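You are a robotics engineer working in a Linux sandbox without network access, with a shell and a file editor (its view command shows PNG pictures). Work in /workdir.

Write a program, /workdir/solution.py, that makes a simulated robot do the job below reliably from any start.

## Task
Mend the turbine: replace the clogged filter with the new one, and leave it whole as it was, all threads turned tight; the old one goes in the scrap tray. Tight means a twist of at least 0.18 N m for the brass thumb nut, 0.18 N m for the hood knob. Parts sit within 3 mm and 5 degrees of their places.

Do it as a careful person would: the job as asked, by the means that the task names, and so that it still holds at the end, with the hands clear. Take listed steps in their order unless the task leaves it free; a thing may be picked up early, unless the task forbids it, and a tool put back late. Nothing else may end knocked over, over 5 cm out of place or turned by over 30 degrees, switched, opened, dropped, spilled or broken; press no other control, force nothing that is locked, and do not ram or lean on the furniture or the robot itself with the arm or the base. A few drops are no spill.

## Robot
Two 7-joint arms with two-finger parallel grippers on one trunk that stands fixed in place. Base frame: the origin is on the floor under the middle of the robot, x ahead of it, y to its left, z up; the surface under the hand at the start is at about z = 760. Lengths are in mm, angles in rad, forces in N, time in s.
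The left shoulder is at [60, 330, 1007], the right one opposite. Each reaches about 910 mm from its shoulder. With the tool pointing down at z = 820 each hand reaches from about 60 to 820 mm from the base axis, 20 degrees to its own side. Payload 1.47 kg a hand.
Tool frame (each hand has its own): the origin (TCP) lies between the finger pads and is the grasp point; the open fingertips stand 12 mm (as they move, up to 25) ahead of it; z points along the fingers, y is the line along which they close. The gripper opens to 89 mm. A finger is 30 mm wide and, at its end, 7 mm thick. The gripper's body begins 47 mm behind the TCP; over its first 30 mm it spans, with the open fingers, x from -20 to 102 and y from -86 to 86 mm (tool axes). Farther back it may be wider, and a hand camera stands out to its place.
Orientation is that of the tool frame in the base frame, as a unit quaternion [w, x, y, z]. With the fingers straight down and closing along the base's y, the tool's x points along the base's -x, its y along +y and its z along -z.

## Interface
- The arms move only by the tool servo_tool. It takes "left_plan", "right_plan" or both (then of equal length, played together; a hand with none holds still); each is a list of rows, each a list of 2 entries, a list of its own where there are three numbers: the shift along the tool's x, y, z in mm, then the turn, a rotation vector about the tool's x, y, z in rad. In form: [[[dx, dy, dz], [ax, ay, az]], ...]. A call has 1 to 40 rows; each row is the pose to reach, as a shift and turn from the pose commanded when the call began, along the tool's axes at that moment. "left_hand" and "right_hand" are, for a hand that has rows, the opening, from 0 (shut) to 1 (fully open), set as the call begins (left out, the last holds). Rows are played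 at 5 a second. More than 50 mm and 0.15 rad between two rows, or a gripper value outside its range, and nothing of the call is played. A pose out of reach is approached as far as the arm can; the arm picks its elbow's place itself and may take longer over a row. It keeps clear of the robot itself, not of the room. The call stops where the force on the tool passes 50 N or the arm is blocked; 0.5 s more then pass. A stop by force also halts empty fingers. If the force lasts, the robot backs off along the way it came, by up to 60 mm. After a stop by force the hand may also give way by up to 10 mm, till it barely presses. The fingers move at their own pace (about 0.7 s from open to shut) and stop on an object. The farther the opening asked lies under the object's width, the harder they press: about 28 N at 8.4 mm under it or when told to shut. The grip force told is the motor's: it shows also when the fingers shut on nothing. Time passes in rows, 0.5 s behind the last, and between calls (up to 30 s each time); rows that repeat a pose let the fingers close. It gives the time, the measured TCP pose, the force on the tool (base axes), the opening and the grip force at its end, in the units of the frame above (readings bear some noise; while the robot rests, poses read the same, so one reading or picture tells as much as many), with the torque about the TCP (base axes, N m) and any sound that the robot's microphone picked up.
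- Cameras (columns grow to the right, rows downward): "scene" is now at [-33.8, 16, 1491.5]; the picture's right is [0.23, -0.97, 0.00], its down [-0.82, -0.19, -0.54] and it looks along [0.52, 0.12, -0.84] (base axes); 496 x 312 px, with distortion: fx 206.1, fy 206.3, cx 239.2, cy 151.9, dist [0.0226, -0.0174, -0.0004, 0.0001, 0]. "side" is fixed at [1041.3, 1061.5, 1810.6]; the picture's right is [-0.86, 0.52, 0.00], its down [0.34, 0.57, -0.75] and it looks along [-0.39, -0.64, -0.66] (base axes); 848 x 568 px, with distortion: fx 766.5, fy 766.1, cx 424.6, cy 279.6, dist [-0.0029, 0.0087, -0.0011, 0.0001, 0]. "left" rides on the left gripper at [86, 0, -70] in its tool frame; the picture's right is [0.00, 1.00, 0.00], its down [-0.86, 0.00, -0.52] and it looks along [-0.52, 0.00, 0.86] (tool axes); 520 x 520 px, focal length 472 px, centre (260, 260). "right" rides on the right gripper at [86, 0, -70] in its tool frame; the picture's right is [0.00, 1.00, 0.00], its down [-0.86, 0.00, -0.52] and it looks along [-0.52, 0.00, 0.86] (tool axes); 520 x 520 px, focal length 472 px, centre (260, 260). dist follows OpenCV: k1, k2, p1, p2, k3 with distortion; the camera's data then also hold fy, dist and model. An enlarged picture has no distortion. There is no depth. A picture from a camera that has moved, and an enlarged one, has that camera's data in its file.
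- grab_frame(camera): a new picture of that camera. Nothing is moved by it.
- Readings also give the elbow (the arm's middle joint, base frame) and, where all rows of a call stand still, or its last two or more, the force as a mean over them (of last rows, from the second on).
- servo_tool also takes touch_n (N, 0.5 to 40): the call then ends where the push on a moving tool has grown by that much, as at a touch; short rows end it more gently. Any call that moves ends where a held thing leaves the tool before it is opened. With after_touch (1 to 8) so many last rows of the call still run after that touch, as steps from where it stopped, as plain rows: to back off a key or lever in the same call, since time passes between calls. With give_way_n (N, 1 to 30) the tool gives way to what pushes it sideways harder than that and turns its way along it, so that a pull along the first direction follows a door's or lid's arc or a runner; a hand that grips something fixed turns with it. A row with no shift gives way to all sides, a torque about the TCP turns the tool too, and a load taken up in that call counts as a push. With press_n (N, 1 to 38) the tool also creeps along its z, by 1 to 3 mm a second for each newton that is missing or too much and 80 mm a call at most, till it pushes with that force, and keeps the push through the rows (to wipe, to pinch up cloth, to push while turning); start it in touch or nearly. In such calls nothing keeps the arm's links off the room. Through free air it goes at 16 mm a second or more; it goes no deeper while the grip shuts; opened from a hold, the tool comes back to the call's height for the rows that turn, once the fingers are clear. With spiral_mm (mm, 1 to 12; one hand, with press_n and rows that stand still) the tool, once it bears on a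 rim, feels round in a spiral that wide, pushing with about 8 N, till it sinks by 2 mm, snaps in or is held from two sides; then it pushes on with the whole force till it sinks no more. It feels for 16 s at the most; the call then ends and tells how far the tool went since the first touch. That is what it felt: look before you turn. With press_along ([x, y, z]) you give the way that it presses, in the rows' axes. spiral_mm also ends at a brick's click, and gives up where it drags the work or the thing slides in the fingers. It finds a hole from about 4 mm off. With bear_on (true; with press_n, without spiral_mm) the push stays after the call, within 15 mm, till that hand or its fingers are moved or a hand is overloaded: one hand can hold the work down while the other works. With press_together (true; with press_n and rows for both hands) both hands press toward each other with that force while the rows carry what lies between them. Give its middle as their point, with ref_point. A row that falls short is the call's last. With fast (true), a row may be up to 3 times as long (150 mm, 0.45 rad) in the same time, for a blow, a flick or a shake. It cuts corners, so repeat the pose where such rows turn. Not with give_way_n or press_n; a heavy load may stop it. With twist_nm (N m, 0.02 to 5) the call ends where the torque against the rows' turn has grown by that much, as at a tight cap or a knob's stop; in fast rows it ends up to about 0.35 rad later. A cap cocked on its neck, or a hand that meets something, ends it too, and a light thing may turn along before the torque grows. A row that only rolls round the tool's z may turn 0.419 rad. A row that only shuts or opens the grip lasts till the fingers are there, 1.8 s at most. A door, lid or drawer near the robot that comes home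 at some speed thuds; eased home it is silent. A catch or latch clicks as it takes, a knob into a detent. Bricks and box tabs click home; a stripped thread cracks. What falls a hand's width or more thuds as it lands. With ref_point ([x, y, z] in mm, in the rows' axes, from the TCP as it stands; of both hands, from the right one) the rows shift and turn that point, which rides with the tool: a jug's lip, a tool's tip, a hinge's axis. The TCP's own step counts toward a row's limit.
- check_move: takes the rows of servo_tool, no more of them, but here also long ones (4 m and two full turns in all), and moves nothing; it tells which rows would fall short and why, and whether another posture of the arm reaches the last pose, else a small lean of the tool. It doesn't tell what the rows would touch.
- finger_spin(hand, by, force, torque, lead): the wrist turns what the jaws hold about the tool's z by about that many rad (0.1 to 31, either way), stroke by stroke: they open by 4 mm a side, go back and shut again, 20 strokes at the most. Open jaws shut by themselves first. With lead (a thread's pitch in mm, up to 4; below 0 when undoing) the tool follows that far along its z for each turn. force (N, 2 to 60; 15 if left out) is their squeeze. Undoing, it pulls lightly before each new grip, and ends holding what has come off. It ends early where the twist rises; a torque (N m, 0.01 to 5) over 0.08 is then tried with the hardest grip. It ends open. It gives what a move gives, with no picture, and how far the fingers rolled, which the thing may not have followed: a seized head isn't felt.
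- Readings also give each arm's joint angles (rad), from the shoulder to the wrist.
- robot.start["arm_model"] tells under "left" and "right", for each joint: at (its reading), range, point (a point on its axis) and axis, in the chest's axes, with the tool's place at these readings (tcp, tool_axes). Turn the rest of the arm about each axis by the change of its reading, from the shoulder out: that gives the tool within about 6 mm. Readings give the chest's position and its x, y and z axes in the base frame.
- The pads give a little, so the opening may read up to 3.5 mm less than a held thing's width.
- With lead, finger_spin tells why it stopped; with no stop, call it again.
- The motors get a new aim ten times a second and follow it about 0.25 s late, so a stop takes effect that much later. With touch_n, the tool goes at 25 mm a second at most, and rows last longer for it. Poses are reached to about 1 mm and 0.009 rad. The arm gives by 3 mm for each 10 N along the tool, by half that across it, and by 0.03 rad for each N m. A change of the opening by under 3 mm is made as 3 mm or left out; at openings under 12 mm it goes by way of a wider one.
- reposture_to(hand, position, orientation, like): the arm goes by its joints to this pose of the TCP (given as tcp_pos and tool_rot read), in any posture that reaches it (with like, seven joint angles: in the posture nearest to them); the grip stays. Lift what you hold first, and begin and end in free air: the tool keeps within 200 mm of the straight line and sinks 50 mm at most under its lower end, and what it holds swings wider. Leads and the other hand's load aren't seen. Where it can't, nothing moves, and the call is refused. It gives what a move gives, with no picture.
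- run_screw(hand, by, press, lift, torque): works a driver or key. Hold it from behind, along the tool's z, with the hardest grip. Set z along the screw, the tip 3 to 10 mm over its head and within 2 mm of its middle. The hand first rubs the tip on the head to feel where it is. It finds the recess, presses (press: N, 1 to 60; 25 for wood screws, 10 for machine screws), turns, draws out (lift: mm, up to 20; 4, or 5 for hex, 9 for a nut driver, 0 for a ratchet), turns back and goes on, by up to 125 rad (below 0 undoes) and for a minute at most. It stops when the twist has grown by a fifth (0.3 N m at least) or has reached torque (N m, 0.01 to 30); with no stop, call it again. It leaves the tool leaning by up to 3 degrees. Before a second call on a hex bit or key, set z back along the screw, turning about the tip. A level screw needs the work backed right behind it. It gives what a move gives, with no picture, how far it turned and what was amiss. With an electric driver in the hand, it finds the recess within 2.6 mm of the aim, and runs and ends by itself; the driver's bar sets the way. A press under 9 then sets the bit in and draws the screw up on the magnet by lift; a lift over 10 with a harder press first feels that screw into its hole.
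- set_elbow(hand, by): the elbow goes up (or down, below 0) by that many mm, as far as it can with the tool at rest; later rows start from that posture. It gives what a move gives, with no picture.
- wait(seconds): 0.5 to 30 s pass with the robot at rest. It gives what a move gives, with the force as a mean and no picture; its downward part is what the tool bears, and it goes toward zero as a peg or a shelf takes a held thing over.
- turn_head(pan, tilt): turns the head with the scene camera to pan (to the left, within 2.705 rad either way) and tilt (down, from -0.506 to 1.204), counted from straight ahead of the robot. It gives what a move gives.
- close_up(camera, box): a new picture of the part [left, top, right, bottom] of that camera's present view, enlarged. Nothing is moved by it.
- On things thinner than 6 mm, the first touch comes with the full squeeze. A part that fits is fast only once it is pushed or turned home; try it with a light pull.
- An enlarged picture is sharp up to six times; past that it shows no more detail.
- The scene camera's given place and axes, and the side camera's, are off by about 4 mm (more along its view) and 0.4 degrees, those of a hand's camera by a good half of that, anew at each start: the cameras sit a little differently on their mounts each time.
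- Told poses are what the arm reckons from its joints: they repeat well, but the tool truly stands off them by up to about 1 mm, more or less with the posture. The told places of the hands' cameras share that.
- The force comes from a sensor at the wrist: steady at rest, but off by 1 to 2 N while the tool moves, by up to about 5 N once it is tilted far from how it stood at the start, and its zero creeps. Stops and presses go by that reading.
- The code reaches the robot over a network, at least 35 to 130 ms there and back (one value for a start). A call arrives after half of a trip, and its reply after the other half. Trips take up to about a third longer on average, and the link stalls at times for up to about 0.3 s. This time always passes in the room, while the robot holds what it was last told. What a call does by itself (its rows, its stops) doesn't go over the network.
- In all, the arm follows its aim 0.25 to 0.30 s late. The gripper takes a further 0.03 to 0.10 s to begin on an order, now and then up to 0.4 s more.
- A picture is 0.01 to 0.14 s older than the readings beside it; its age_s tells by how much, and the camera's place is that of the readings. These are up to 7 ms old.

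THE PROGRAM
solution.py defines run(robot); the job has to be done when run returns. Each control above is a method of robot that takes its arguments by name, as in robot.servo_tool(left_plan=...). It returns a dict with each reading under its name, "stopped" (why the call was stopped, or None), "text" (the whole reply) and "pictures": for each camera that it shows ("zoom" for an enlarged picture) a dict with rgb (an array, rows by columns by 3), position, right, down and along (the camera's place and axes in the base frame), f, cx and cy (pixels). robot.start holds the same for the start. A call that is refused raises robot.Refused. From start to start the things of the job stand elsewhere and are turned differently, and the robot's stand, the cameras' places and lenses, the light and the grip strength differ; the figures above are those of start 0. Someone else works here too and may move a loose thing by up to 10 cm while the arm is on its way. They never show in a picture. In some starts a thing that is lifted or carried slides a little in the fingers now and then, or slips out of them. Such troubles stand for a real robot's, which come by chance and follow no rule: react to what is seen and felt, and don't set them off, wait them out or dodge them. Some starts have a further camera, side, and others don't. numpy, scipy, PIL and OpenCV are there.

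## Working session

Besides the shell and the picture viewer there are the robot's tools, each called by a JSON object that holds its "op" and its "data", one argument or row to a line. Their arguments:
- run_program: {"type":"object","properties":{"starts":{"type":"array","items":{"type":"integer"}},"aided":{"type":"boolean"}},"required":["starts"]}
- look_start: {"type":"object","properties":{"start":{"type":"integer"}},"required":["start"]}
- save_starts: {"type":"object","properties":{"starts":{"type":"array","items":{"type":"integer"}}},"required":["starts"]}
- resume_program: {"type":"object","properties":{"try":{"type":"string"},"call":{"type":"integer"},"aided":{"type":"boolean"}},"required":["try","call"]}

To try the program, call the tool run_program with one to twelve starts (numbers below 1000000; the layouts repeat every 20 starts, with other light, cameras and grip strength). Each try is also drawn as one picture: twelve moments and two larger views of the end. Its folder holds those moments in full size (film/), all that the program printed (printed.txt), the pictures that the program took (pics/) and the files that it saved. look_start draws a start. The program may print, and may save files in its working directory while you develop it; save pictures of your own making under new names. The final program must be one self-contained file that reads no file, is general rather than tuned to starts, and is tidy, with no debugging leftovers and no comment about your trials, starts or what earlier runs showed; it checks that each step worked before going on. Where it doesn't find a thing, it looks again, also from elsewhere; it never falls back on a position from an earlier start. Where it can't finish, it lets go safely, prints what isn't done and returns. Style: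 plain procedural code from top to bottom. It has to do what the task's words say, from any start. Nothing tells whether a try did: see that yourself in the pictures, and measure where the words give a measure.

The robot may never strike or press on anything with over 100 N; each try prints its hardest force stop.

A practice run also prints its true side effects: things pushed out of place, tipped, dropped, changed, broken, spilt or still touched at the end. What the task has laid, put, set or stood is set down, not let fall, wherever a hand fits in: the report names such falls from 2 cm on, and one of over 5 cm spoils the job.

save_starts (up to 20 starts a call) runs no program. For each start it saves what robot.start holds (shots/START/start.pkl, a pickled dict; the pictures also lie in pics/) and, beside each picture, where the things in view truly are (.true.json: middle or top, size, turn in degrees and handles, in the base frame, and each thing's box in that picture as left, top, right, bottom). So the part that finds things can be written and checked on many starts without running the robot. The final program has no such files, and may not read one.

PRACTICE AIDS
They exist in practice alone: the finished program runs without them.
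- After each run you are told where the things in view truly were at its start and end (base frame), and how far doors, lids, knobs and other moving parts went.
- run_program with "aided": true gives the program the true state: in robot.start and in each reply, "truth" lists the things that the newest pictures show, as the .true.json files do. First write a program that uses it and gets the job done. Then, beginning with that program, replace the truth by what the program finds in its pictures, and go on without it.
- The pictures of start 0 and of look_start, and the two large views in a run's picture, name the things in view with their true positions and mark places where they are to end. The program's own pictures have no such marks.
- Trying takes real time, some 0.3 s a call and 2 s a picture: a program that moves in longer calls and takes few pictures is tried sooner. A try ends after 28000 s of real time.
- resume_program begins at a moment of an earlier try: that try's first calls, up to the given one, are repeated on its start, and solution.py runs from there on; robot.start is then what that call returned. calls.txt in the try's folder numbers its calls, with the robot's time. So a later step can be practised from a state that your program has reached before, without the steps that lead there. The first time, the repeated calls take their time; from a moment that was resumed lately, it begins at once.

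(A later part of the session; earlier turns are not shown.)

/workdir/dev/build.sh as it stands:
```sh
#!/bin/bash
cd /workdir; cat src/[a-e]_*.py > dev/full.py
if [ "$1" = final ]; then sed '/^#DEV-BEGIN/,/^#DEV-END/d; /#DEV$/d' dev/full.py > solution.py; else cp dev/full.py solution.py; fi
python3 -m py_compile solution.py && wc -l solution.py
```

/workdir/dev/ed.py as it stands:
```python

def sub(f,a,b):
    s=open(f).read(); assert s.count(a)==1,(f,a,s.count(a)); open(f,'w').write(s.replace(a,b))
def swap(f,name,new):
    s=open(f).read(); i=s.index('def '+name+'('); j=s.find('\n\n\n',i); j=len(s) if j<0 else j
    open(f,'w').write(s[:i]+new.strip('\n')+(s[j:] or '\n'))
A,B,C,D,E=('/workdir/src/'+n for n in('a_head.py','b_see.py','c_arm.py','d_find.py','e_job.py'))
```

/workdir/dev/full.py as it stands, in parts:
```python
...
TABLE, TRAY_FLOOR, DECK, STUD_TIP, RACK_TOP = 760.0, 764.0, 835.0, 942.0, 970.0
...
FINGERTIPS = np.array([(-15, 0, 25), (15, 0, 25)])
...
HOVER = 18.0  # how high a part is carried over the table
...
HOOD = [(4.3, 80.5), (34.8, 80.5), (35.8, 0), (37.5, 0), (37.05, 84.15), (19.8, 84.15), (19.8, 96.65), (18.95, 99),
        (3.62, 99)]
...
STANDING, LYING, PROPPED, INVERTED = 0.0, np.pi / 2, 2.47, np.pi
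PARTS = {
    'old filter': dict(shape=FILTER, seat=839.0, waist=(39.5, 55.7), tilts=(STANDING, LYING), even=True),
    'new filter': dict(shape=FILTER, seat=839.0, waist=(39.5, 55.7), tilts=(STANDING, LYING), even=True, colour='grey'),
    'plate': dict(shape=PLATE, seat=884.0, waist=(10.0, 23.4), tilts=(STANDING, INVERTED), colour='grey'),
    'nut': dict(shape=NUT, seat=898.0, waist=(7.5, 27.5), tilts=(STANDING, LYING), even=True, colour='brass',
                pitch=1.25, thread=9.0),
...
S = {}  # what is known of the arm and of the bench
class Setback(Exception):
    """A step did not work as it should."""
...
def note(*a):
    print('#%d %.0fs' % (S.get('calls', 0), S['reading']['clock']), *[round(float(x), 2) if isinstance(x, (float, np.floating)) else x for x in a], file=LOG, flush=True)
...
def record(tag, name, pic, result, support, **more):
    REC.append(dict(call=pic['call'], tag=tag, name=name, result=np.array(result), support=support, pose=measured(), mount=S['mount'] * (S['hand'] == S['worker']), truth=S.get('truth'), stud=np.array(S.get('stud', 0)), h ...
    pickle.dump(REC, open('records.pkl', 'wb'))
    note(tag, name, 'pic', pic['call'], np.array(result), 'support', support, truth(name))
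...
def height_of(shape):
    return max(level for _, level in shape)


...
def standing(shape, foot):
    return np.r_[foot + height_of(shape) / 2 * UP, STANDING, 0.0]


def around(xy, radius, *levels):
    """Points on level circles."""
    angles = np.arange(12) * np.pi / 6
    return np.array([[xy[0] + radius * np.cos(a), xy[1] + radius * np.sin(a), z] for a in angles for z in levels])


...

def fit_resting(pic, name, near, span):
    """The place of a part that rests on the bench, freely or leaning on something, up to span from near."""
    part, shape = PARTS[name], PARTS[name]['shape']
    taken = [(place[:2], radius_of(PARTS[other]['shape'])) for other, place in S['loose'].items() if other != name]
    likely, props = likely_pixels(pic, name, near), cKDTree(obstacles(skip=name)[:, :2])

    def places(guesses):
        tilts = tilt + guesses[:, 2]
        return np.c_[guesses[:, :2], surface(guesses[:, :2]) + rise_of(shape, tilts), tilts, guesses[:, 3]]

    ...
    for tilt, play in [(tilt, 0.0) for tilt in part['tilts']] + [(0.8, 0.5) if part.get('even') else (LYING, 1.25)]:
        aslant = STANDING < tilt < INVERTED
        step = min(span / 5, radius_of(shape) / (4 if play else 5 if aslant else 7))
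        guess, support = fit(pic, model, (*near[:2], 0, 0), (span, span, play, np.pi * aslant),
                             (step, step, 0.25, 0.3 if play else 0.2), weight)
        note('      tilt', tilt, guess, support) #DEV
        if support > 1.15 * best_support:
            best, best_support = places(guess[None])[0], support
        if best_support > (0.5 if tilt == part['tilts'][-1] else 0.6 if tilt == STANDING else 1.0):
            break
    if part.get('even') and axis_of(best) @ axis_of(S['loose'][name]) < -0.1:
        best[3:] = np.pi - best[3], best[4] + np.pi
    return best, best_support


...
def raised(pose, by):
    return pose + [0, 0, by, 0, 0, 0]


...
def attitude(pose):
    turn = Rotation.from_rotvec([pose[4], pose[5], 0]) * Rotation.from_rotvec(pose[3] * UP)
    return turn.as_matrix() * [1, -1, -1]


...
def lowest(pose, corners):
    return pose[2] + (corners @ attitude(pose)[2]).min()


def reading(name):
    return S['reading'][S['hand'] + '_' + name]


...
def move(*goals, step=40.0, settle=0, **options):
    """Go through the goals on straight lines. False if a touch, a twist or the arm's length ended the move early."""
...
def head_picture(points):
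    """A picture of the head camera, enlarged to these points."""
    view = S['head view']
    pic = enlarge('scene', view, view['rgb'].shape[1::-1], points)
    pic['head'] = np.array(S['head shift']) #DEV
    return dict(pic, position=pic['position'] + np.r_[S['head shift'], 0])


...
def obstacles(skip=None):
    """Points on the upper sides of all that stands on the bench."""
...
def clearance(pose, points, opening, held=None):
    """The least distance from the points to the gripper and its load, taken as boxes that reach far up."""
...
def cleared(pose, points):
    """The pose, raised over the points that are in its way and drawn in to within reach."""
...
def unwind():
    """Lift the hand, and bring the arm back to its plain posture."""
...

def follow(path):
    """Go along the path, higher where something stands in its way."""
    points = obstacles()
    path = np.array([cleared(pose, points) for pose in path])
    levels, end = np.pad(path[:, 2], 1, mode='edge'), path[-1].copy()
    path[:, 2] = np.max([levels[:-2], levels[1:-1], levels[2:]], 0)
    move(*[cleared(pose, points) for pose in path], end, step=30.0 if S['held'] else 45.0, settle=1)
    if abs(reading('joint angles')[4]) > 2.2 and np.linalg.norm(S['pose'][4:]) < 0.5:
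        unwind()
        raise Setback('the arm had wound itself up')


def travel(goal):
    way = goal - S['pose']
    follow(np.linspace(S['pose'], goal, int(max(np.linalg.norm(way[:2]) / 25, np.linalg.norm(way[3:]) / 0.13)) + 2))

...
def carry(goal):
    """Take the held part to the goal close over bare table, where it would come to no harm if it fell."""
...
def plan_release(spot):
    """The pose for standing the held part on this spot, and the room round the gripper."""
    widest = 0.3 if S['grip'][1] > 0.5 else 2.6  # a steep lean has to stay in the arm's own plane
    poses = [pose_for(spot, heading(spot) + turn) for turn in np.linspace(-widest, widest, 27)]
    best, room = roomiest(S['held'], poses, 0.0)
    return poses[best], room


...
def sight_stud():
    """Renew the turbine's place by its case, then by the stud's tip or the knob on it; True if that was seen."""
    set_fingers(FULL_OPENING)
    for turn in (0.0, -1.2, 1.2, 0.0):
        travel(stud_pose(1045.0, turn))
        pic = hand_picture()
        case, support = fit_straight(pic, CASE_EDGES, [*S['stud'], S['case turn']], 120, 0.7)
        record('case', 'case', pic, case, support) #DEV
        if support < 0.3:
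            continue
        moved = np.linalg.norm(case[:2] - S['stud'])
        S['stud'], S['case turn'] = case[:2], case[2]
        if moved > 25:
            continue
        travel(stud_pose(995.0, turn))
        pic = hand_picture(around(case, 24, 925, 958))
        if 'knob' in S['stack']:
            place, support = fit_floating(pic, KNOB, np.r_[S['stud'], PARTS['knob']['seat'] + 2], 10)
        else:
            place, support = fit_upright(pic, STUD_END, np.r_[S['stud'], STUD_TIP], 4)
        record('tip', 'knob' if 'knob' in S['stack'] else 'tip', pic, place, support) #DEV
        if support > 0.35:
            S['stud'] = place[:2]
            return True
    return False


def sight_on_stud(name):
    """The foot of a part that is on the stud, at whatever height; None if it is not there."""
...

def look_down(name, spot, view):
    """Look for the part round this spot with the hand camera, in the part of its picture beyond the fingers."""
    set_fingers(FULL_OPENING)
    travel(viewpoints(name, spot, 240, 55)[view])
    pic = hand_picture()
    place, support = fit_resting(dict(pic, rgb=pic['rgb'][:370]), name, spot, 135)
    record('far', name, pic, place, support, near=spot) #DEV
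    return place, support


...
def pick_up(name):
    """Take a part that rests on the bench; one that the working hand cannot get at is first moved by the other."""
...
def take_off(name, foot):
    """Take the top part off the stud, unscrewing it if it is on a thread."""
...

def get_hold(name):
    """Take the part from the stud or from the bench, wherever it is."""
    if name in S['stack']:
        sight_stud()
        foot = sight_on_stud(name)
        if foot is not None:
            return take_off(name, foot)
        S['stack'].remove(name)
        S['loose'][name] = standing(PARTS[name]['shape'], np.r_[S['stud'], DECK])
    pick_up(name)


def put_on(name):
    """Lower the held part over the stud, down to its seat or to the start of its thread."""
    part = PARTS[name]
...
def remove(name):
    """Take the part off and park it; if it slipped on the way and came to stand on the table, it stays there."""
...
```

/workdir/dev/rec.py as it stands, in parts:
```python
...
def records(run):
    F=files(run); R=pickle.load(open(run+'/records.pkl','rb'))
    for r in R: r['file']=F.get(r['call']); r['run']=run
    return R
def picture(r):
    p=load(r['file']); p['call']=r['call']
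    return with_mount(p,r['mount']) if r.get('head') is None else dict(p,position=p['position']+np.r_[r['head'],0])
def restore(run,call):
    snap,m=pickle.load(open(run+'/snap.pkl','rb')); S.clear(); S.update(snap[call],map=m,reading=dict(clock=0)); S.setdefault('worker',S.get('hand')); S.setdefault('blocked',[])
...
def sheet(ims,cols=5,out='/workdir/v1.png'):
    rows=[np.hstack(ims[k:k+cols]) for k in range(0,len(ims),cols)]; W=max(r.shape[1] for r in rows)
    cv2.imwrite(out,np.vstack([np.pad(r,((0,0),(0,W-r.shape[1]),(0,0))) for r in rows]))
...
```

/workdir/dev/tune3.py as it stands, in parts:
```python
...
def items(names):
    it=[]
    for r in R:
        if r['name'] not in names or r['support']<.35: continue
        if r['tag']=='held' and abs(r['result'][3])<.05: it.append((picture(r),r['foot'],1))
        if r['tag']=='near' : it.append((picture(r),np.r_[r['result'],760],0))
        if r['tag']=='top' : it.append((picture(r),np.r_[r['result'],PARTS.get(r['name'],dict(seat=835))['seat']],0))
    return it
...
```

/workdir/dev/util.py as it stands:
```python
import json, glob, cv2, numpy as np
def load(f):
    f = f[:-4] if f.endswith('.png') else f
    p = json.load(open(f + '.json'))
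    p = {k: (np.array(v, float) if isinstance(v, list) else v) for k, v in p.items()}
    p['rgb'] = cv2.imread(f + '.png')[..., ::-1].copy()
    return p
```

View /workdir/runs/053_start5045/film.png

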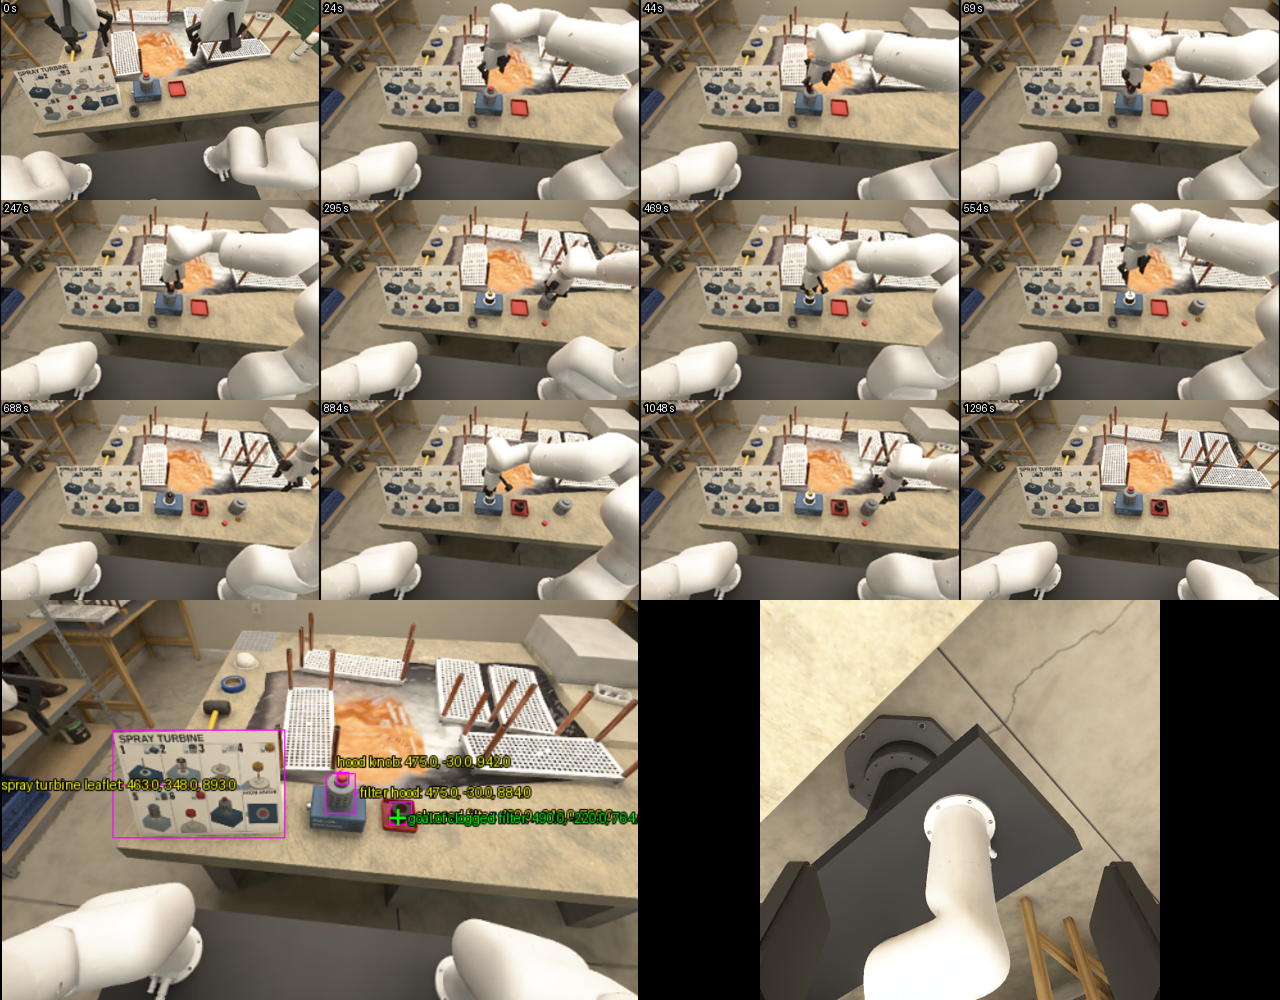

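```bash
cd /workdir && cat > /tmp/a.py <<'E'
import sys; sys.path.insert(0,'/workdir/dev')
from rec import *
run='/workdir/runs/053_start5045'
ims=[]
for f in ('06_469s','07_554s','08_688s','09_884s'):
    im=cv2.imread(run+'/film/'+f+'.png'); h,w=im.shape[:2]
    c=im[int(h*.35):int(h*.8),int(w*.45):int(w*.95)]
    ims.append(cv2.resize(c,(700,int(700*c.shape[0]/c.shape[1])),interpolation=cv2.INTER_CUBIC))
sheet(ims,2)
# paths near the hood
import full
for call,what in ((108,'carry'),(115,'travel'),(126,'carry'),(134,'travel')):
    restore(run,call)
    print(call,S['pose'],S['held'],{k:v[:3] for k,v in S['loose'].items()})
E
python3 /tmp/a.py; sed -n 105,118p runs/053_start5045/calls.txt | cut -c1-200
```

```text
108 [474.54 -30.5  980.52  -0.94   0.    -0.  ] nut {'new filter': array([355.7 ,  53.71, 782.5 ]), 'knob': array([ 396.24, -357.57,  768.65]), 'hood': array([ 516.2 , -369.91,  808.82])}
115 [ 433.09 -441.24  815.2    -2.09    0.     -0.  ] None {'new filter': array([355.7 ,  53.71, 782.5 ]), 'knob': array([ 396.24, -357.57,  768.65]), 'hood': array([ 516.2 , -369.91,  808.82]), 'nut': array([ 432.29, -442.11,  766.8 ])}
126 [474.35 -30.81 983.03   0.62   0.    -0.  ] plate {'new filter': array([355.7 ,  53.71, 782.5 ]), 'knob': array([ 396.24, -357.57,  768.65]), 'hood': array([ 516.2 , -369.91,  808.82]), 'nut': array([ 432.29, -442.11,  766.8 ])}
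134 [ 516.62 -500.51  816.9    -0.96    0.      0.  ] None {'new filter': array([355.7 ,  53.71, 782.5 ]), 'knob': array([ 396.24, -357.57,  768.65]), 'hood': array([ 516.2 , -369.91,  808.82]), 'nut': array([ 432.29, -442.11,  766.8 ]), 'plate': array([ 516.34, -501.61,  767.  ])}
105 526.5 s servo_tool
106 527.7 s servo_tool
107 530.7 s servo_tool
108 533.2 s servo_tool
109 540.7 s servo_tool
110 540.8 s close_up
111 542.0 s servo_tool
112 544.6 s servo_tool
113 545.6 s servo_tool
114 547.4 s servo_tool
115 548.6 s servo_tool
116 554.2 s servo_tool
117 554.2 s grab_frame
118 556.3 s servo_tool
```

View /workdir/v1.png

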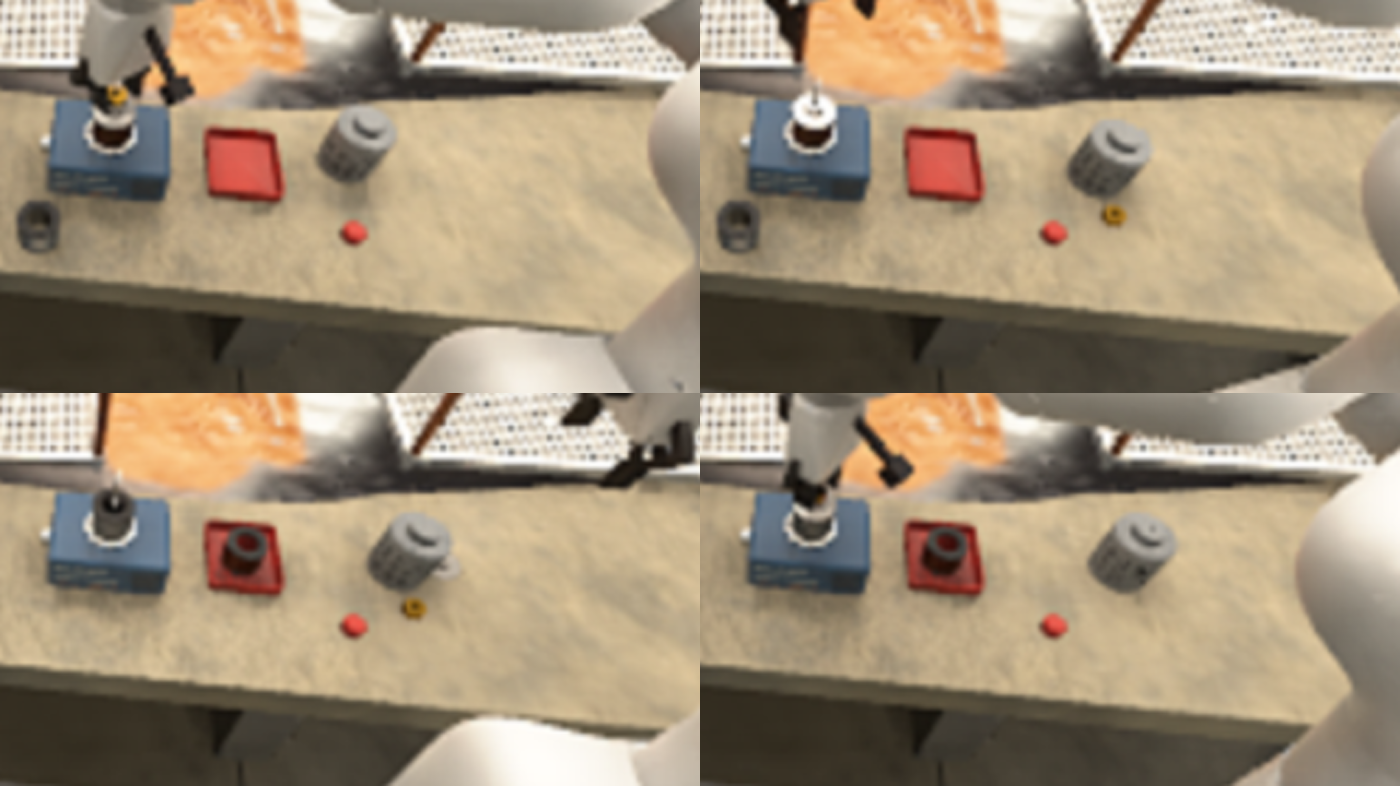

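```bash
cd /workdir && cat > /tmp/a.py <<'E'
import sys; sys.path.insert(0,'/workdir/dev')
from rec import *
import full
run='/workdir/runs/053_start5045'
restore(run,108)
S['reading']={'clock':0,'right_width':26.9,'right_joint angles':[0]*7}
got=[]
full.move=lambda *g,**k: got.extend(g)
spot=np.array([432.07,-441.83,760])
pose=plan_release(spot)[0]
carry(raised(pose,HOVER))
hood=S['loose']['hood']
a=np.linspace(0,2*np.pi,120)
pts=np.vstack([np.c_[hood[0]+r*np.cos(a),hood[1]+r*np.sin(a),0*a+760+l] for r,l in HOOD])
P=[S['pose']]+got
for p,q in zip(P,P[1:]):
    print(q, 'clear', [round(clearance(x,pts,26.9,'nut'),1) for x in np.linspace(p,q,4)[1:]], 'hood in tool', (np.r_[hood[:2],859]-q[:3])@attitude(q))
E
python3 /tmp/a.py; python3 dev/summ.py '04[048]_*' '053_*' | grep -E 'moved|start' | cut -c1-110 | grep -B1 moved
```

```text
[474.54 -30.5  980.52  -0.94   0.    -0.  ] clear [np.float64(278.4), np.float64(278.4), np.float64(278.4)] hood in tool [299.52 165.33 121.06]
[468.07 -45.86 980.52  -0.99   0.    -0.  ] clear [np.float64(274.0), np.float64(269.7), np.float64(265.6)] hood in tool [297.02 138.59 121.1 ]
[456.07 -57.86 980.52  -1.03   0.    -0.  ] clear [np.float64(262.4), np.float64(259.4), np.float64(256.5)] hood in tool [298.54 109.37 121.13]
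[444.07 -69.85 980.52  -1.07   0.    -0.  ] clear [np.float64(253.7), np.float64(251.2), np.float64(248.7)] hood in tool [298.12  80.3  121.16]
[432.07 -81.85 952.52  -1.11   0.    -0.  ] clear [np.float64(239.6), np.float64(230.7), np.float64(222.1)] hood in tool [295.75  51.49  93.19]
[420.07 -93.85 928.52  -1.16   0.    -0.  ] clear [np.float64(214.6), np.float64(207.4), np.float64(200.4)] hood in tool [291.48  23.05  69.21]
[ 408.07 -105.85  876.51   -1.2     0.     -0.  ] clear [np.float64(188.0), np.float64(176.3), np.float64(165.4)] hood in tool [285.32  -4.92  17.24]
[ 396.07 -117.85  876.51   -1.24    0.     -0.  ] clear [np.float64(163.3), np.float64(161.1), np.float64(159.2)] hood in tool [277.37 -32.27  17.26]
[ 384.07 -129.85  872.51   -1.28    0.     -0.  ] clear [np.float64(156.8), np.float64(154.7), np.float64(152.8)] hood in tool [267.62 -58.93  13.29]
[ 372.07 -153.85  856.51   -1.33    0.     -0.  ] clear [np.float64(146.4), np.float64(140.5), np.float64(135.2)] hood in tool [244.47 -87.69  -2.68]
[ 360.07 -177.85  812.51   -1.37    0.     -0.  ] clear [np.float64(127.0), np.float64(120.6), np.float64(116.5)] hood in tool [ 219.37 -114.57  -46.65]
[ 360.07 -189.85  804.51   -1.41    0.     -0.  ] clear [np.float64(114.5), np.float64(112.8), np.float64(111.3)] hood in tool [ 202.46 -125.68  -54.63]
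[ 360.07 -201.85  804.51   -1.45    0.     -0.  ] clear [np.float64(110.1), np.float64(109.1), np.float64(108.2)] hood in tool [ 185.02 -135.56  -54.61]
[ 360.07 -225.84  804.51   -1.5     0.     -0.  ] clear [np.float64(105.8), np.float64(103.9), np.float64(102.4)] hood in tool [ 155.16 -145.08  -54.59]
[ 360.07 -237.84  804.51   -1.54    0.     -0.  ] clear [np.float64(102.6), np.float64(102.8), np.float64(103.3)] hood in tool [ 136.86 -151.91  -54.58]
[ 360.07 -261.84  804.51   -1.58    0.     -0.  ] clear [np.float64(103.2), np.float64(98.6), np.float64(94.1)] hood in tool [ 106.29 -157.33  -54.55]
[ 360.07 -273.84  804.51   -1.62    0.     -0.  ] clear [np.float64(92.0), np.float64(90.1), np.float64(88.4)] hood in tool [  87.53 -161.06  -54.54]
[ 360.07 -285.84  804.51   -1.67    0.     -0.  ] clear [np.float64(86.7), np.float64(84.5), np.float64(82.4)] hood in tool [  68.67 -163.48  -54.53]
[ 360.07 -297.84  804.51   -1.71    0.     -0.  ] clear [np.float64(80.4), np.float64(78.6), np.float64(77.0)] hood in tool [  49.78 -164.59  -54.52]
[ 348.07 -321.84  804.51   -1.75    0.     -0.  ] clear [np.float64(78.1), np.float64(79.9), np.float64(82.5)] hood in tool [  16.97 -174.04  -54.51]
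[ 348.07 -333.84  808.5    -1.79    0.     -0.  ] clear [np.float64(82.0), np.float64(81.3), np.float64(80.4)] hood in tool [  -2.13 -171.94  -50.51]
[ 348.07 -357.84  808.5    -1.84    0.     -0.  ] clear [np.float64(78.5), np.float64(76.4), np.float64(74.6)] hood in tool [ -32.59 -165.38  -50.5 ]
[ 348.07 -381.84  808.5    -1.88    0.     -0.  ] clear [np.float64(73.5), np.float64(73.2), np.float64(73.5)] hood in tool [ -62.45 -156.56  -50.49]
[ 348.07 -393.83  804.5    -1.92    0.     -0.  ] clear [np.float64(74.0), np.float64(74.7), np.float64(75.1)] hood in tool [ -80.31 -149.64  -54.49]
[ 360.07 -417.83  804.5    -1.96    0.     -0.  ] clear [np.float64(71.8), np.float64(69.2), np.float64(67.6)] hood in tool [-104.15 -125.81  -54.49]
[ 384.07 -429.83  804.5    -2.01    0.     -0.  ] clear [np.float64(61.6), np.float64(56.2), np.float64(51.5)] hood in tool [-110.14  -94.44  -54.49]
[ 408.07 -441.83  804.5    -2.05    0.     -0.  ] clear [np.float64(47.6), np.float64(44.7), np.float64(42.8)] hood in tool [-113.65  -62.85  -54.5 ]
[ 432.07 -441.83  804.5    -2.09    0.      0.  ] clear [np.float64(38.7), np.float64(35.3), np.float64(32.1)] hood in tool [-104.26  -37.15  -54.5 ]
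[ 432.07 -441.83  804.5    -2.09    0.      0.  ] clear [np.float64(32.1), np.float64(32.1), np.float64(32.1)] hood in tool [-104.26  -37.15  -54.5 ]
040_start100 case 0.59 case#36; tip 0.46 tip#62; calib 0.63 knob#19; top 0.51 hood#270; held 0.56 new filter#1
    moved hood 76 [ 487.  -353.3  809.5    0.     0. ] [ 426.6 -365.   809.5    0.     0. ]
--
040_start102 case 0.60 case#60; tip 0.41 tip#144; calib 0.66 knob#19; top 0.50 hood#64; held 0.58 plate#182; t
    moved nut 201 [ 448.  -328.5  767.3    0.     0.9] [ 385.6 -268.   766.4    0.     0. ]
040_start103 case 0.58 case#36; tip 0.50 tip#259; calib 0.67 knob#19; top 0.58 hood#64; held 0.57 hood#71; tra
    moved nut 207 [ 531.9 -488.4  767.1    0.    -2.5] [ 608.4 -529.2  766.4    0.     0. ]
040_start104 case 0.45 case#13; tip 0.46 tip#80; calib 0.66 knob#19; top 0.55 hood#64; held 0.56 hood#272; tra
    moved hood 262 [461.5 196.9 809.5   0.    0. ] [462.2 166.7 809.5   0.    0. ]
--
040_start106 case 0.42 case#13; tip 0.52 tip#105; calib 0.64 knob#19; top 0.52 hood#254; held 0.53 hood#71; tr
    moved knob 273 [ 398.1 -357.1  768.5    0.     0. ] [ 371.8 -435.3  768.5    0.     0. ]
--
040_start110 case 0.58 case#36; tip 0.55 tip#109; calib 0.65 knob#17; top 0.55 hood#263; held 0.59 plate#118; 
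    moved plate 176 [ 521.5 -353.   774.6    0.    -2.1] [ 567.6 -281.7  767.     3.1    0. ]
    moved hood 241 [ 521.  -220.9  809.5    0.    -1.1] [ 525.2 -274.1  809.5    0.     0. ]
--
044_start113 case 0.61 case#13; tip 0.47 tip#173; calib 0.67 knob#19; top 0.53 hood#66; far 0.57 plate#178; ne
    moved knob 57 [ 379.4 -210.1  768.5    0.     0. ] [ 358.3 -187.4  768.5    0.     0. ]
044_start114 case 0.52 case#13; tip 0.49 tip#184; calib 0.61 knob#19; top 0.54 hood#290; held 0.55 hood#71; tr
    moved new filter 164 [398.7  74.  782.5   0.    0. ] [407.4 -16.1 782.5   0.    0. ]
    moved hood 268 [ 412.4 -265.4  809.5    0.     0. ] [ 445.2 -305.   809.5    0.     0. ]
044_start115 case 0.58 case#13; tip 0.51 tip#147; calib 0.63 knob#19; top 0.54 hood#64; held 0.54 hood#71; tra
    moved new filter 155 [507.4  37.3 782.5   0.    0. ] [571.5  70.9 782.5   0.    0. ]
    moved nut 226 [ 509.6 -462.8  766.4    0.     0. ] [ 526.1 -485.8  766.4    0.     0. ]
    moved nut 244 [ 498.  -391.1  766.4    0.     0. ] [ 500.  -438.5  766.4    0.     0. ]
--
044_start119 case 0.58 case#36; tip 0.46 tip#169; calib 0.69 knob#19; top 0.56 hood#64; held 0.64 hood#260; fa
    moved hood 75 [ 566.5 -267.   809.5    0.     0. ] [ 550.5 -264.5  809.5    0.     0. ]
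    moved nut 218 [ 398.7 -266.2  766.4    0.     0. ] [ 414.7 -305.5  766.4    0.     0. ]
044_start120 case 0.51 case#13; tip 0.55 tip#128; calib 0.66 knob#19; top 0.58 hood#64; held 0.62 plate#119; f
    moved nut 103 [ 297.9 -227.8  766.4    0.     0. ] [ 301.8 -194.1  766.4    0.     0. ]
--
044_start122 case 0.56 case#13; tip 0.50 tip#172; calib 0.67 knob#19; top 0.53 hood#255; held 0.59 hood#71; fa
    moved nut 103 [ 413.6 -149.4  766.4    0.     0. ] [ 418.  -118.6  766.4    0.     0. ]
--
048_start135 case 0.55 case#283; tip 0.47 tip#170; calib 0.63 knob#19; top 0.54 plate#109; held 0.53 hood#243;
    moved hood 75 [ 619.9 -528.7  809.5    0.     0. ] [ 588.8 -530.4  809.5    0.     0. ]
--
048_start140 case 0.57 case#60; tip 0.45 tip#169; calib 0.66 knob#17; top 0.51 plate#106; held 0.60 new filter
    moved plate 117 [ 374.7 -434.   767.     0.     0. ] [ 334.3 -408.5  767.     0.     0. ]
    moved hood 249 [ 346.7 -330.5  809.5    0.     0. ] [ 410.5 -362.8  809.5    0.     0. ]
048_start141 case 0.60 case#317; tip 0.48 tip#127; calib 0.68 knob#19; top 0.56 plate#230; held 0.58 plate#216
    moved old filter 140 [ 543.3 -119.2  786.5    0.     0. ] [ 544.4 -104.8  795.7    0.4   -1.6]
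048_start142 case 0.41 case#13; tip 0.50 tip#124; calib 0.65 knob#19; top 0.54 hood#271; held 0.58 hood#71; tr
    moved nut 216 [ 406.3 -299.   766.4    0.     0. ] [ 437.2 -323.7  766.4    0.     0. ]Traceback (most recent call last):
  File "/workdir/dev/summ.py", line 5, in <module>
    R=pickle.load(open(run+'/records.pkl','rb')); L=open(run+'/log.txt').read().splitlines()
                  ~~~~^^^^^^^^^^^^^^^^^^^^^^^^^
FileNotFoundError: [Errno 2] No such file or directory: '/workdir/runs/048_start153/records.pkl'
```

```bash
cd /workdir && rm -rf old/src_053 && cp -r src old/src_053 && cat > /tmp/e.py <<'E'
import sys; sys.path.insert(0,'/workdir/dev')
from ed import *
sub(B,'''def fit_resting(pic, name, near, span):
    """The place of a part that rests on the bench, freely or leaning on something, up to span from near."""''',
'''def fit_resting(pic, name, near, span, only_standing=False):
    """The place of a part that rests on the bench, freely or leaning on something, up to span from near."""''')
sub(B,'''        if best_support > (0.5 if tilt == part['tilts'][-1] else 0.6 if tilt == STANDING else 1.0):''',
'''        if only_standing or best_support > (0.5 if tilt == part['tilts'][-1] else 0.6 if tilt == STANDING else 1.0):''')
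swap(C,'follow','''
def follow(path):
    """Go along the path, higher where something stands in its way; an empty hand feels its way in among the parts."""
    points = obstacles()
    path = np.array([cleared(pose, points) for pose in path])
    levels, end = np.pad(path[:, 2], 1, mode='edge'), path[-1].copy()
    path[:, 2] = np.max([levels[:-2], levels[1:-1], levels[2:]], 0)
    care = dict(touch_n=10.0) if not S['held'] and lowest(end, FINGERTIPS) < TABLE + height_of(HOOD) else {}
    move(*[cleared(pose, points) for pose in path], end, step=30.0 if S['held'] else 45.0, settle=1, **care)
    if S['reading']['stopped']:
        raise Setback('the hand met something on its way')
    if abs(reading('joint angles')[4]) > 2.2 and np.linalg.norm(S['pose'][4:]) < 0.5:
        unwind()
        raise Setback('the arm had wound itself up')
''')
sub(D,'''def look_down(name, spot, view):''','''def notice_moves(skip, pic=None):
    """Renew the other parts' places, from this picture or from the head, as one may have been put in the way."""
    for name, place in S['loose'].items():
        if name != skip:
            view = pic or head_picture(around(place, 150, TABLE, TABLE + 100))
            found, support = fit_resting(view, name, place, 105, only_standing=True)
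            record('other' if pic else 'watch', name, view, found, support, near=place) #DEV
            if support > 0.48 and np.linalg.norm(found[:2] - place[:2]) > 12:
                note('NOTICED', name, place, found) #DEV
                S['loose'][name] = found


def look_down(name, spot, view):''')
sub(D,'''    record('far', name, pic, place, support, near=spot) #DEV
''','''    record('far', name, pic, place, support, near=spot) #DEV
    notice_moves(name, pic)
''')
sub(D,'''        if support > 0.35:
            S['stud'] = place[:2]''','''        if support > 0.32:
            S['stud'] = place[:2]''')
swap(E,'get_hold','''
def get_hold(name):
    """Take the part from the stud or from the bench, wherever it is."""
    if name in S['stack']:
        sight_stud()
        foot = sight_on_stud(name)
        if foot is not None:
            notice_moves(name)
            return take_off(name, foot)
        S['stack'].remove(name)
        S['loose'][name] = standing(PARTS[name]['shape'], np.r_[S['stud'], DECK])
    notice_moves(name)
    pick_up(name)
''')
E
python3 /tmp/e.py && dev/build.sh && cat > /tmp/a.py <<'E'
import sys,time; sys.path.insert(0,'/workdir/dev')
from rec import *
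import full
full.note=lambda *a:None
from multiprocessing import Pool
def job(run):
    out=[]
    if not os.path.exists(run+'/records.pkl'): return out
    R=records(run)
    for i,r in enumerate(R):
        if r['tag']!='far' or not r['file']: continue
        restore(run,r['call']-1); pic=picture(r)
        for name,place in S['loose'].items():
            if name==r['name']: continue
            t=time.process_time()
            f,s=fit_resting(pic,name,place,105,only_standing=True)
            nxt=next((q['result'] for q in R[i:] if q['tag'] in('near','scrapped') and q['name']==name),None)
            out.append((run.split('/')[-1],r['call'],name,float(s),float(np.linalg.norm(f[:2]-place[:2])),None if nxt is None else float(np.linalg.norm(f[:2]-nxt[:2])),time.process_time()-t))
    return out
if __name__=='__main__':
    runs=sorted(glob.glob('/workdir/runs/04[48]_*')+glob.glob('/workdir/runs/053_*')+glob.glob('/workdir/runs/040_*'))
    with Pool(4) as p: res=sum(p.map(job,runs,1),[])
    print(len(res),'max time',max(r[-1] for r in res),'mean',np.mean([r[-1] for r in res]))
    print('same place:',np.percentile([r[3] for r in res if r[4]<=12],[0,5,25,50,100]).round(2))
    for r in sorted((r for r in res if r[4]>12),key=lambda r:-r[3])[:30]: print(r[0],r[1],r[2],'%.2f'%r[3],'moved %.0f'%r[4],'from next sighting',r[5] and round(r[5]))
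E
nproc; time OMP_NUM_THREADS=1 python3 /tmp/a.py
```

```text
1405 solution.py
2
817 max time 0.2896502699999992 mean 0.11621580787515302
same place: [0.08 0.44 0.65 0.72 0.82]
040_start110 176 hood 0.62 moved 54 from next sighting 0
040_start110 208 hood 0.61 moved 53 from next sighting 1
040_start110 181 hood 0.60 moved 53 from next sighting 1
053_start5045 215 hood 0.58 moved 68 from next sighting 31
053_start5045 229 hood 0.57 moved 98 from next sighting 0
053_start5045 187 hood 0.56 moved 68 from next sighting 31
044_start115 150 knob 0.33 moved 120 from next sighting 120
040_start110 151 plate 0.31 moved 78 from next sighting 43
044_start114 148 knob 0.31 moved 31 from next sighting 35
053_start5079 151 knob 0.30 moved 26 from next sighting 27
048_start135 200 old filter 0.30 moved 36 from next sighting 33
048_start135 150 knob 0.29 moved 105 from next sighting 104
048_start141 140 plate 0.29 moved 21 from next sighting 21
048_start138 175 old filter 0.28 moved 47 from next sighting 46
040_start103 264 old filter 0.28 moved 38 from next sighting 41
040_start109 150 knob 0.28 moved 107 from next sighting 108
044_start114 164 knob 0.27 moved 33 from next sighting 36
044_start123 254 old filter 0.27 moved 40 from next sighting 41
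048_start136 260 old filter 0.27 moved 36 from next sighting 38
040_start102 147 knob 0.27 moved 106 from next sighting 106
044_start113 234 old filter 0.27 moved 39 from next sighting 41
053_start5003 218 old filter 0.27 moved 32 from next sighting 29
040_start105 256 old filter 0.26 moved 39 from next sighting 42
044_start114 268 old filter 0.26 moved 149 from next sighting 150
040_start108 256 old filter 0.25 moved 40 from next sighting 40
048_start142 216 old filter 0.25 moved 51 from next sighting 52
053_start5025 257 old filter 0.25 moved 38 from next sighting 39
044_start119 278 old filter 0.25 moved 43 from next sighting 43
040_start110 181 knob 0.25 moved 15 from next sighting 14
053_start5046 166 hood 0.25 moved 118 from next sighting 118
real	0m51.441s
user	1m37.487s
sys	0m2.157s
```

```bash
cd /workdir && sed -i 's/if support > 0.48 and np.linalg.norm(found/if support > 0.45 and np.linalg.norm(found/' src/d_find.py && dev/build.sh
```

```text
1405 solution.py
```

{"op": "run_program", "data": {
  "starts": [5045,161,162,163,164,166,167,169,170,174,175,178]
}}

```text
start 5045: the program ran to its end; ended at 1232 s after 322 calls; force stops 0; side effects: none; picture: runs/054_start5045/film.png
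truly, at the start (base frame, mm): new filter middle [355.0, 54.0, 782.0], turned 122.0 degrees; filter hood middle [475.0, -30.0, 884.0], turned -90.0 degrees; hood knob middle [475.0, -30.0, 942.0], turned -90.0 degrees; scrap tray top [490.0, -220.0, 764.0], turned -90.0 degrees; spray turbine leaflet middle [463.0, 348.0, 893.0], turned -82.0 degrees; rack pole middle [634.0, 168.0, 874.0], turned -152.0 degrees
truly, at the end (base frame, mm): new filter middle [475.0, -30.0, 861.0], turned 152.0 degrees; filter hood middle [475.0, -30.0, 884.0], turned -90.0 degrees; hood knob middle [475.0, -30.0, 942.0], turned -63.0 degrees; clogged filter middle [489.0, -220.0, 786.0], turned -65.0 degrees; scrap tray top [490.0, -220.0, 764.0], turned -90.0 degrees; spray turbine leaflet middle [463.0, 348.0, 893.0], turned -82.0 degrees
Done.

start 161: the program ran to its end; ended at 1355 s after 319 calls; force stops 0; side effects: none; picture: runs/054_start161/film.png
truly, at the start (base frame, mm): new filter middle [409.0, 151.0, 782.0], turned -35.0 degrees; filter hood middle [525.0, 70.0, 884.0], turned -90.0 degrees; hood knob middle [525.0, 70.0, 942.0], turned -90.0 degrees; scrap tray top [540.0, -120.0, 764.0], turned -90.0 degrees; scrap tray middle [540.0, -120.0, 772.0], turned -90.0 degrees
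truly, at the end (base frame, mm): new filter middle [525.0, 70.0, 861.0], turned 163.0 degrees; filter hood middle [525.0, 70.0, 884.0], turned -90.0 degrees; hood knob middle [525.0, 70.0, 942.0], turned -64.0 degrees; clogged filter middle [538.0, -119.0, 786.0], turned -73.0 degrees; scrap tray top [540.0, -120.0, 764.0], turned -90.0 degrees; spray turbine leaflet middle [478.0, 423.0, 893.0], turned -93.0 degrees
Done.

start 162: the program ran to its end; ended at 1260 s after 318 calls; force stops 0; side effects: none; picture: runs/054_start162/film.png
truly, at the start (base frame, mm): new filter middle [412.0, 164.0, 782.0], turned 92.0 degrees; filter hood middle [525.0, 70.0, 884.0], turned -90.0 degrees; hood knob middle [525.0, 70.0, 942.0], turned -90.0 degrees; scrap tray top [540.0, -120.0, 764.0], turned -90.0 degrees; scrap tray middle [540.0, -120.0, 772.0], turned -90.0 degrees; spray turbine middle [525.0, 77.0, 851.0], turned -90.0 degrees
truly, at the end (base frame, mm): new filter middle [525.0, 70.0, 861.0], turned -71.0 degrees; filter hood middle [525.0, 70.0, 884.0], turned -93.0 degrees; hood knob middle [525.0, 70.0, 942.0], turned -64.0 degrees; clogged filter middle [543.0, -119.0, 786.0], turned -72.0 degrees; scrap tray top [540.0, -120.0, 764.0], turned -90.0 degrees; spray turbine leaflet middle [485.0, 427.0, 893.0], turned -88.0 degrees
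Done.

start 163: the program ran to its end; ended at 1266 s after 322 calls; force stops 0; side effects: none; picture: runs/054_start163/film.png
truly, at the start (base frame, mm): new filter middle [448.0, -63.0, 782.0], turned 114.0 degrees; filter hood middle [575.0, -80.0, 884.0], turned -90.0 degrees; hood knob middle [575.0, -80.0, 942.0], turned -90.0 degrees; scrap tray top [590.0, -270.0, 764.0], turned -90.0 degrees
truly, at the end (base frame, mm): new filter middle [575.0, -80.0, 861.0], turned 128.0 degrees; filter hood middle [576.0, -80.0, 884.0], turned -89.0 degrees; hood knob middle [575.0, -80.0, 942.0], turned -81.0 degrees; clogged filter middle [589.0, -270.0, 786.0], turned -64.0 degrees; scrap tray top [590.0, -270.0, 764.0], turned -90.0 degrees
Done.

start 164: the program ran to its end; ended at 1312 s after 358 calls; force stops 0; side effects: none; picture: runs/054_start164/film.png
truly, at the start (base frame, mm): new filter middle [452.0, 84.0, 782.0], turned -172.0 degrees; filter hood middle [575.0, 70.0, 884.0], turned -90.0 degrees; hood knob middle [575.0, 70.0, 942.0], turned -90.0 degrees; scrap tray top [590.0, -120.0, 764.0], turned -90.0 degrees
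truly, at the end (base frame, mm): new filter middle [575.0, 70.0, 861.0], turned 137.0 degrees; filter hood middle [576.0, 70.0, 884.0], turned -99.0 degrees; hood knob middle [575.0, 70.0, 942.0], turned -59.0 degrees; clogged filter middle [593.0, -120.0, 786.0], turned -110.0 degrees; scrap tray top [590.0, -120.0, 764.0], turned -90.0 degrees
Setback: the hood slipped from the fingers
Setback: the plate slipped from the fingers
Done.

start 166: the program ran to its end; ended at 1253 s after 328 calls; force stops 0; side effects: none; picture: runs/054_start166/film.png
truly, at the start (base frame, mm): new filter middle [352.0, -114.0, 782.0], turned 174.0 degrees; filter hood middle [475.0, -30.0, 884.0], turned -90.0 degrees; hood knob middle [475.0, -30.0, 942.0], turned -90.0 degrees; scrap tray top [490.0, -220.0, 764.0], turned -90.0 degrees; spray turbine middle [475.0, -23.0, 851.0], turned -90.0 degrees; rack pole middle [634.0, 168.0, 874.0], turned -152.0 degrees; scrap tray middle [490.0, -220.0, 772.0], turned -90.0 degrees
truly, at the end (base frame, mm): new filter middle [475.0, -31.0, 861.0], turned 174.0 degrees; filter hood middle [475.0, -30.0, 884.0], turned -90.0 degrees; hood knob middle [475.0, -30.0, 942.0], turned -82.0 degrees; clogged filter middle [489.0, -220.0, 786.0], turned -65.0 degrees; scrap tray top [490.0, -220.0, 764.0], turned -90.0 degrees; spray turbine leaflet middle [429.0, 367.0, 893.0], turned -85.0 degrees
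Done.

start 167: the program ran to its end; ended at 1288 s after 335 calls; force stops 0; side effects: none; picture: runs/054_start167/film.png
truly, at the start (base frame, mm): new filter middle [371.0, -70.0, 782.0], turned 116.0 degrees; filter hood middle [525.0, -80.0, 884.0], turned -90.0 degrees; hood knob middle [525.0, -80.0, 942.0], turned -90.0 degrees; scrap tray top [540.0, -270.0, 764.0], turned -90.0 degrees; rack pole middle [684.0, 118.0, 874.0], turned -152.0 degrees; spray turbine middle [525.0, -73.0, 851.0], turned -90.0 degrees; rack pole middle [698.0, -58.0, 874.0], turned 161.0 degrees; spray turbine leaflet middle [485.0, 332.0, 893.0], turned -88.0 degrees; scrap tray middle [540.0, -270.0, 772.0], turned -90.0 degrees
truly, at the end (base frame, mm): new filter middle [525.0, -80.0, 861.0], turned 106.0 degrees; filter hood middle [524.0, -80.0, 884.0], turned -138.0 degrees; hood knob middle [525.0, -80.0, 942.0], turned -74.0 degrees; clogged filter middle [541.0, -269.0, 786.0], turned -65.0 degrees; scrap tray top [540.0, -270.0, 764.0], turned -90.0 degrees
Setback: the plate slipped from the fingers
Done.

start 169: the program ran to its end; ended at 1257 s after 319 calls; force stops 0; side effects: none; picture: runs/054_start169/film.png
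truly, at the start (base frame, mm): new filter middle [414.0, 117.0, 782.0], turned -166.0 degrees; filter hood middle [525.0, 20.0, 884.0], turned -90.0 degrees; hood knob middle [525.0, 20.0, 942.0], turned -90.0 degrees; scrap tray top [540.0, -170.0, 764.0], turned -90.0 degrees; spray turbine middle [525.0, 27.0, 851.0], turned -90.0 degrees
truly, at the end (base frame, mm): new filter middle [525.0, 20.0, 861.0], turned -134.0 degrees; filter hood middle [524.0, 20.0, 884.0], turned -90.0 degrees; hood knob middle [525.0, 20.0, 942.0], turned -65.0 degrees; clogged filter middle [539.0, -169.0, 786.0], turned -74.0 degrees; scrap tray top [540.0, -170.0, 764.0], turned -90.0 degrees
Done.

start 170: the program ran to its end; ended at 1226 s after 323 calls; force stops 0; side effects: none; picture: runs/054_start170/film.png
truly, at the start (base frame, mm): new filter middle [365.0, 70.0, 782.0], turned -93.0 degrees; filter hood middle [475.0, 120.0, 884.0], turned -90.0 degrees; hood knob middle [475.0, 120.0, 942.0], turned -90.0 degrees; scrap tray top [490.0, -70.0, 764.0], turned -90.0 degrees
truly, at the end (base frame, mm): new filter middle [475.0, 120.0, 861.0], turned -41.0 degrees; filter hood middle [475.0, 120.0, 884.0], turned -90.0 degrees; hood knob middle [475.0, 120.0, 942.0], turned -53.0 degrees; clogged filter middle [493.0, -69.0, 786.0], turned -84.0 degrees; scrap tray top [490.0, -70.0, 764.0], turned -90.0 degrees; spray turbine leaflet middle [444.0, 508.0, 893.0], turned -88.0 degrees
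Done.

start 174: the program ran to its end; ended at 1248 s after 319 calls; force stops 0; side effects: none; picture: runs/054_start174/film.png
truly, at the start (base frame, mm): new filter middle [400.0, 72.0, 782.0], turned -37.0 degrees; filter hood middle [525.0, -30.0, 884.0], turned -90.0 degrees; hood knob middle [525.0, -30.0, 942.0], turned -90.0 degrees; scrap tray top [540.0, -220.0, 764.0], turned -90.0 degrees; spray turbine middle [525.0, -23.0, 851.0], turned -90.0 degrees; rack pole middle [684.0, 168.0, 874.0], turned -152.0 degrees; scrap tray middle [540.0, -220.0, 772.0], turned -90.0 degrees; rack pole middle [698.0, -8.0, 874.0], turned 161.0 degrees; spray turbine leaflet middle [543.0, 377.0, 893.0], turned -91.0 degrees
truly, at the end (base frame, mm): new filter middle [525.0, -30.0, 861.0], turned -21.0 degrees; filter hood middle [526.0, -30.0, 884.0], turned -90.0 degrees; hood knob middle [525.0, -30.0, 942.0], turned -73.0 degrees; clogged filter middle [540.0, -221.0, 786.0], turned -65.0 degrees; scrap tray top [540.0, -220.0, 764.0], turned -90.0 degrees
Done.

start 175: the program ran to its end; ended at 1236 s after 318 calls; force stops 0; side effects: none; picture: runs/054_start175/film.png
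truly, at the start (base frame, mm): new filter middle [504.0, 37.0, 782.0], turned 19.0 degrees; filter hood middle [625.0, -80.0, 884.0], turned -90.0 degrees; hood knob middle [625.0, -80.0, 942.0], turned -90.0 degrees; scrap tray top [640.0, -270.0, 764.0], turned -90.0 degrees; spray turbine leaflet middle [589.0, 332.0, 893.0], turned -91.0 degrees
truly, at the end (base frame, mm): new filter middle [625.0, -80.0, 861.0], turned -54.0 degrees; filter hood middle [625.0, -80.0, 884.0], turned -89.0 degrees; hood knob middle [625.0, -80.0, 942.0], turned -81.0 degrees; clogged filter middle [639.0, -271.0, 786.0], turned -62.0 degrees; scrap tray top [640.0, -270.0, 764.0], turned -90.0 degrees
Done.

start 178: the program ran to its end; ended at 1239 s after 323 calls; force stops 0; side effects: none; picture: runs/054_start178/film.png
truly, at the start (base frame, mm): new filter middle [447.0, 224.0, 782.0], turned -1.0 degrees; filter hood middle [575.0, 120.0, 884.0], turned -90.0 degrees; hood knob middle [575.0, 120.0, 942.0], turned -90.0 degrees; scrap tray top [590.0, -70.0, 764.0], turned -90.0 degrees; scrap tray middle [590.0, -70.0, 772.0], turned -90.0 degrees; spray turbine middle [575.0, 127.0, 851.0], turned -90.0 degrees; spray turbine leaflet middle [569.0, 530.0, 893.0], turned -90.0 degrees
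truly, at the end (base frame, mm): new filter middle [575.0, 121.0, 861.0], turned -8.0 degrees; filter hood middle [574.0, 120.0, 884.0], turned -90.0 degrees; hood knob middle [575.0, 120.0, 942.0], turned -68.0 degrees; clogged filter middle [592.0, -71.0, 786.0], turned -128.0 degrees; scrap tray top [590.0, -70.0, 764.0], turned -90.0 degrees
Done.
```

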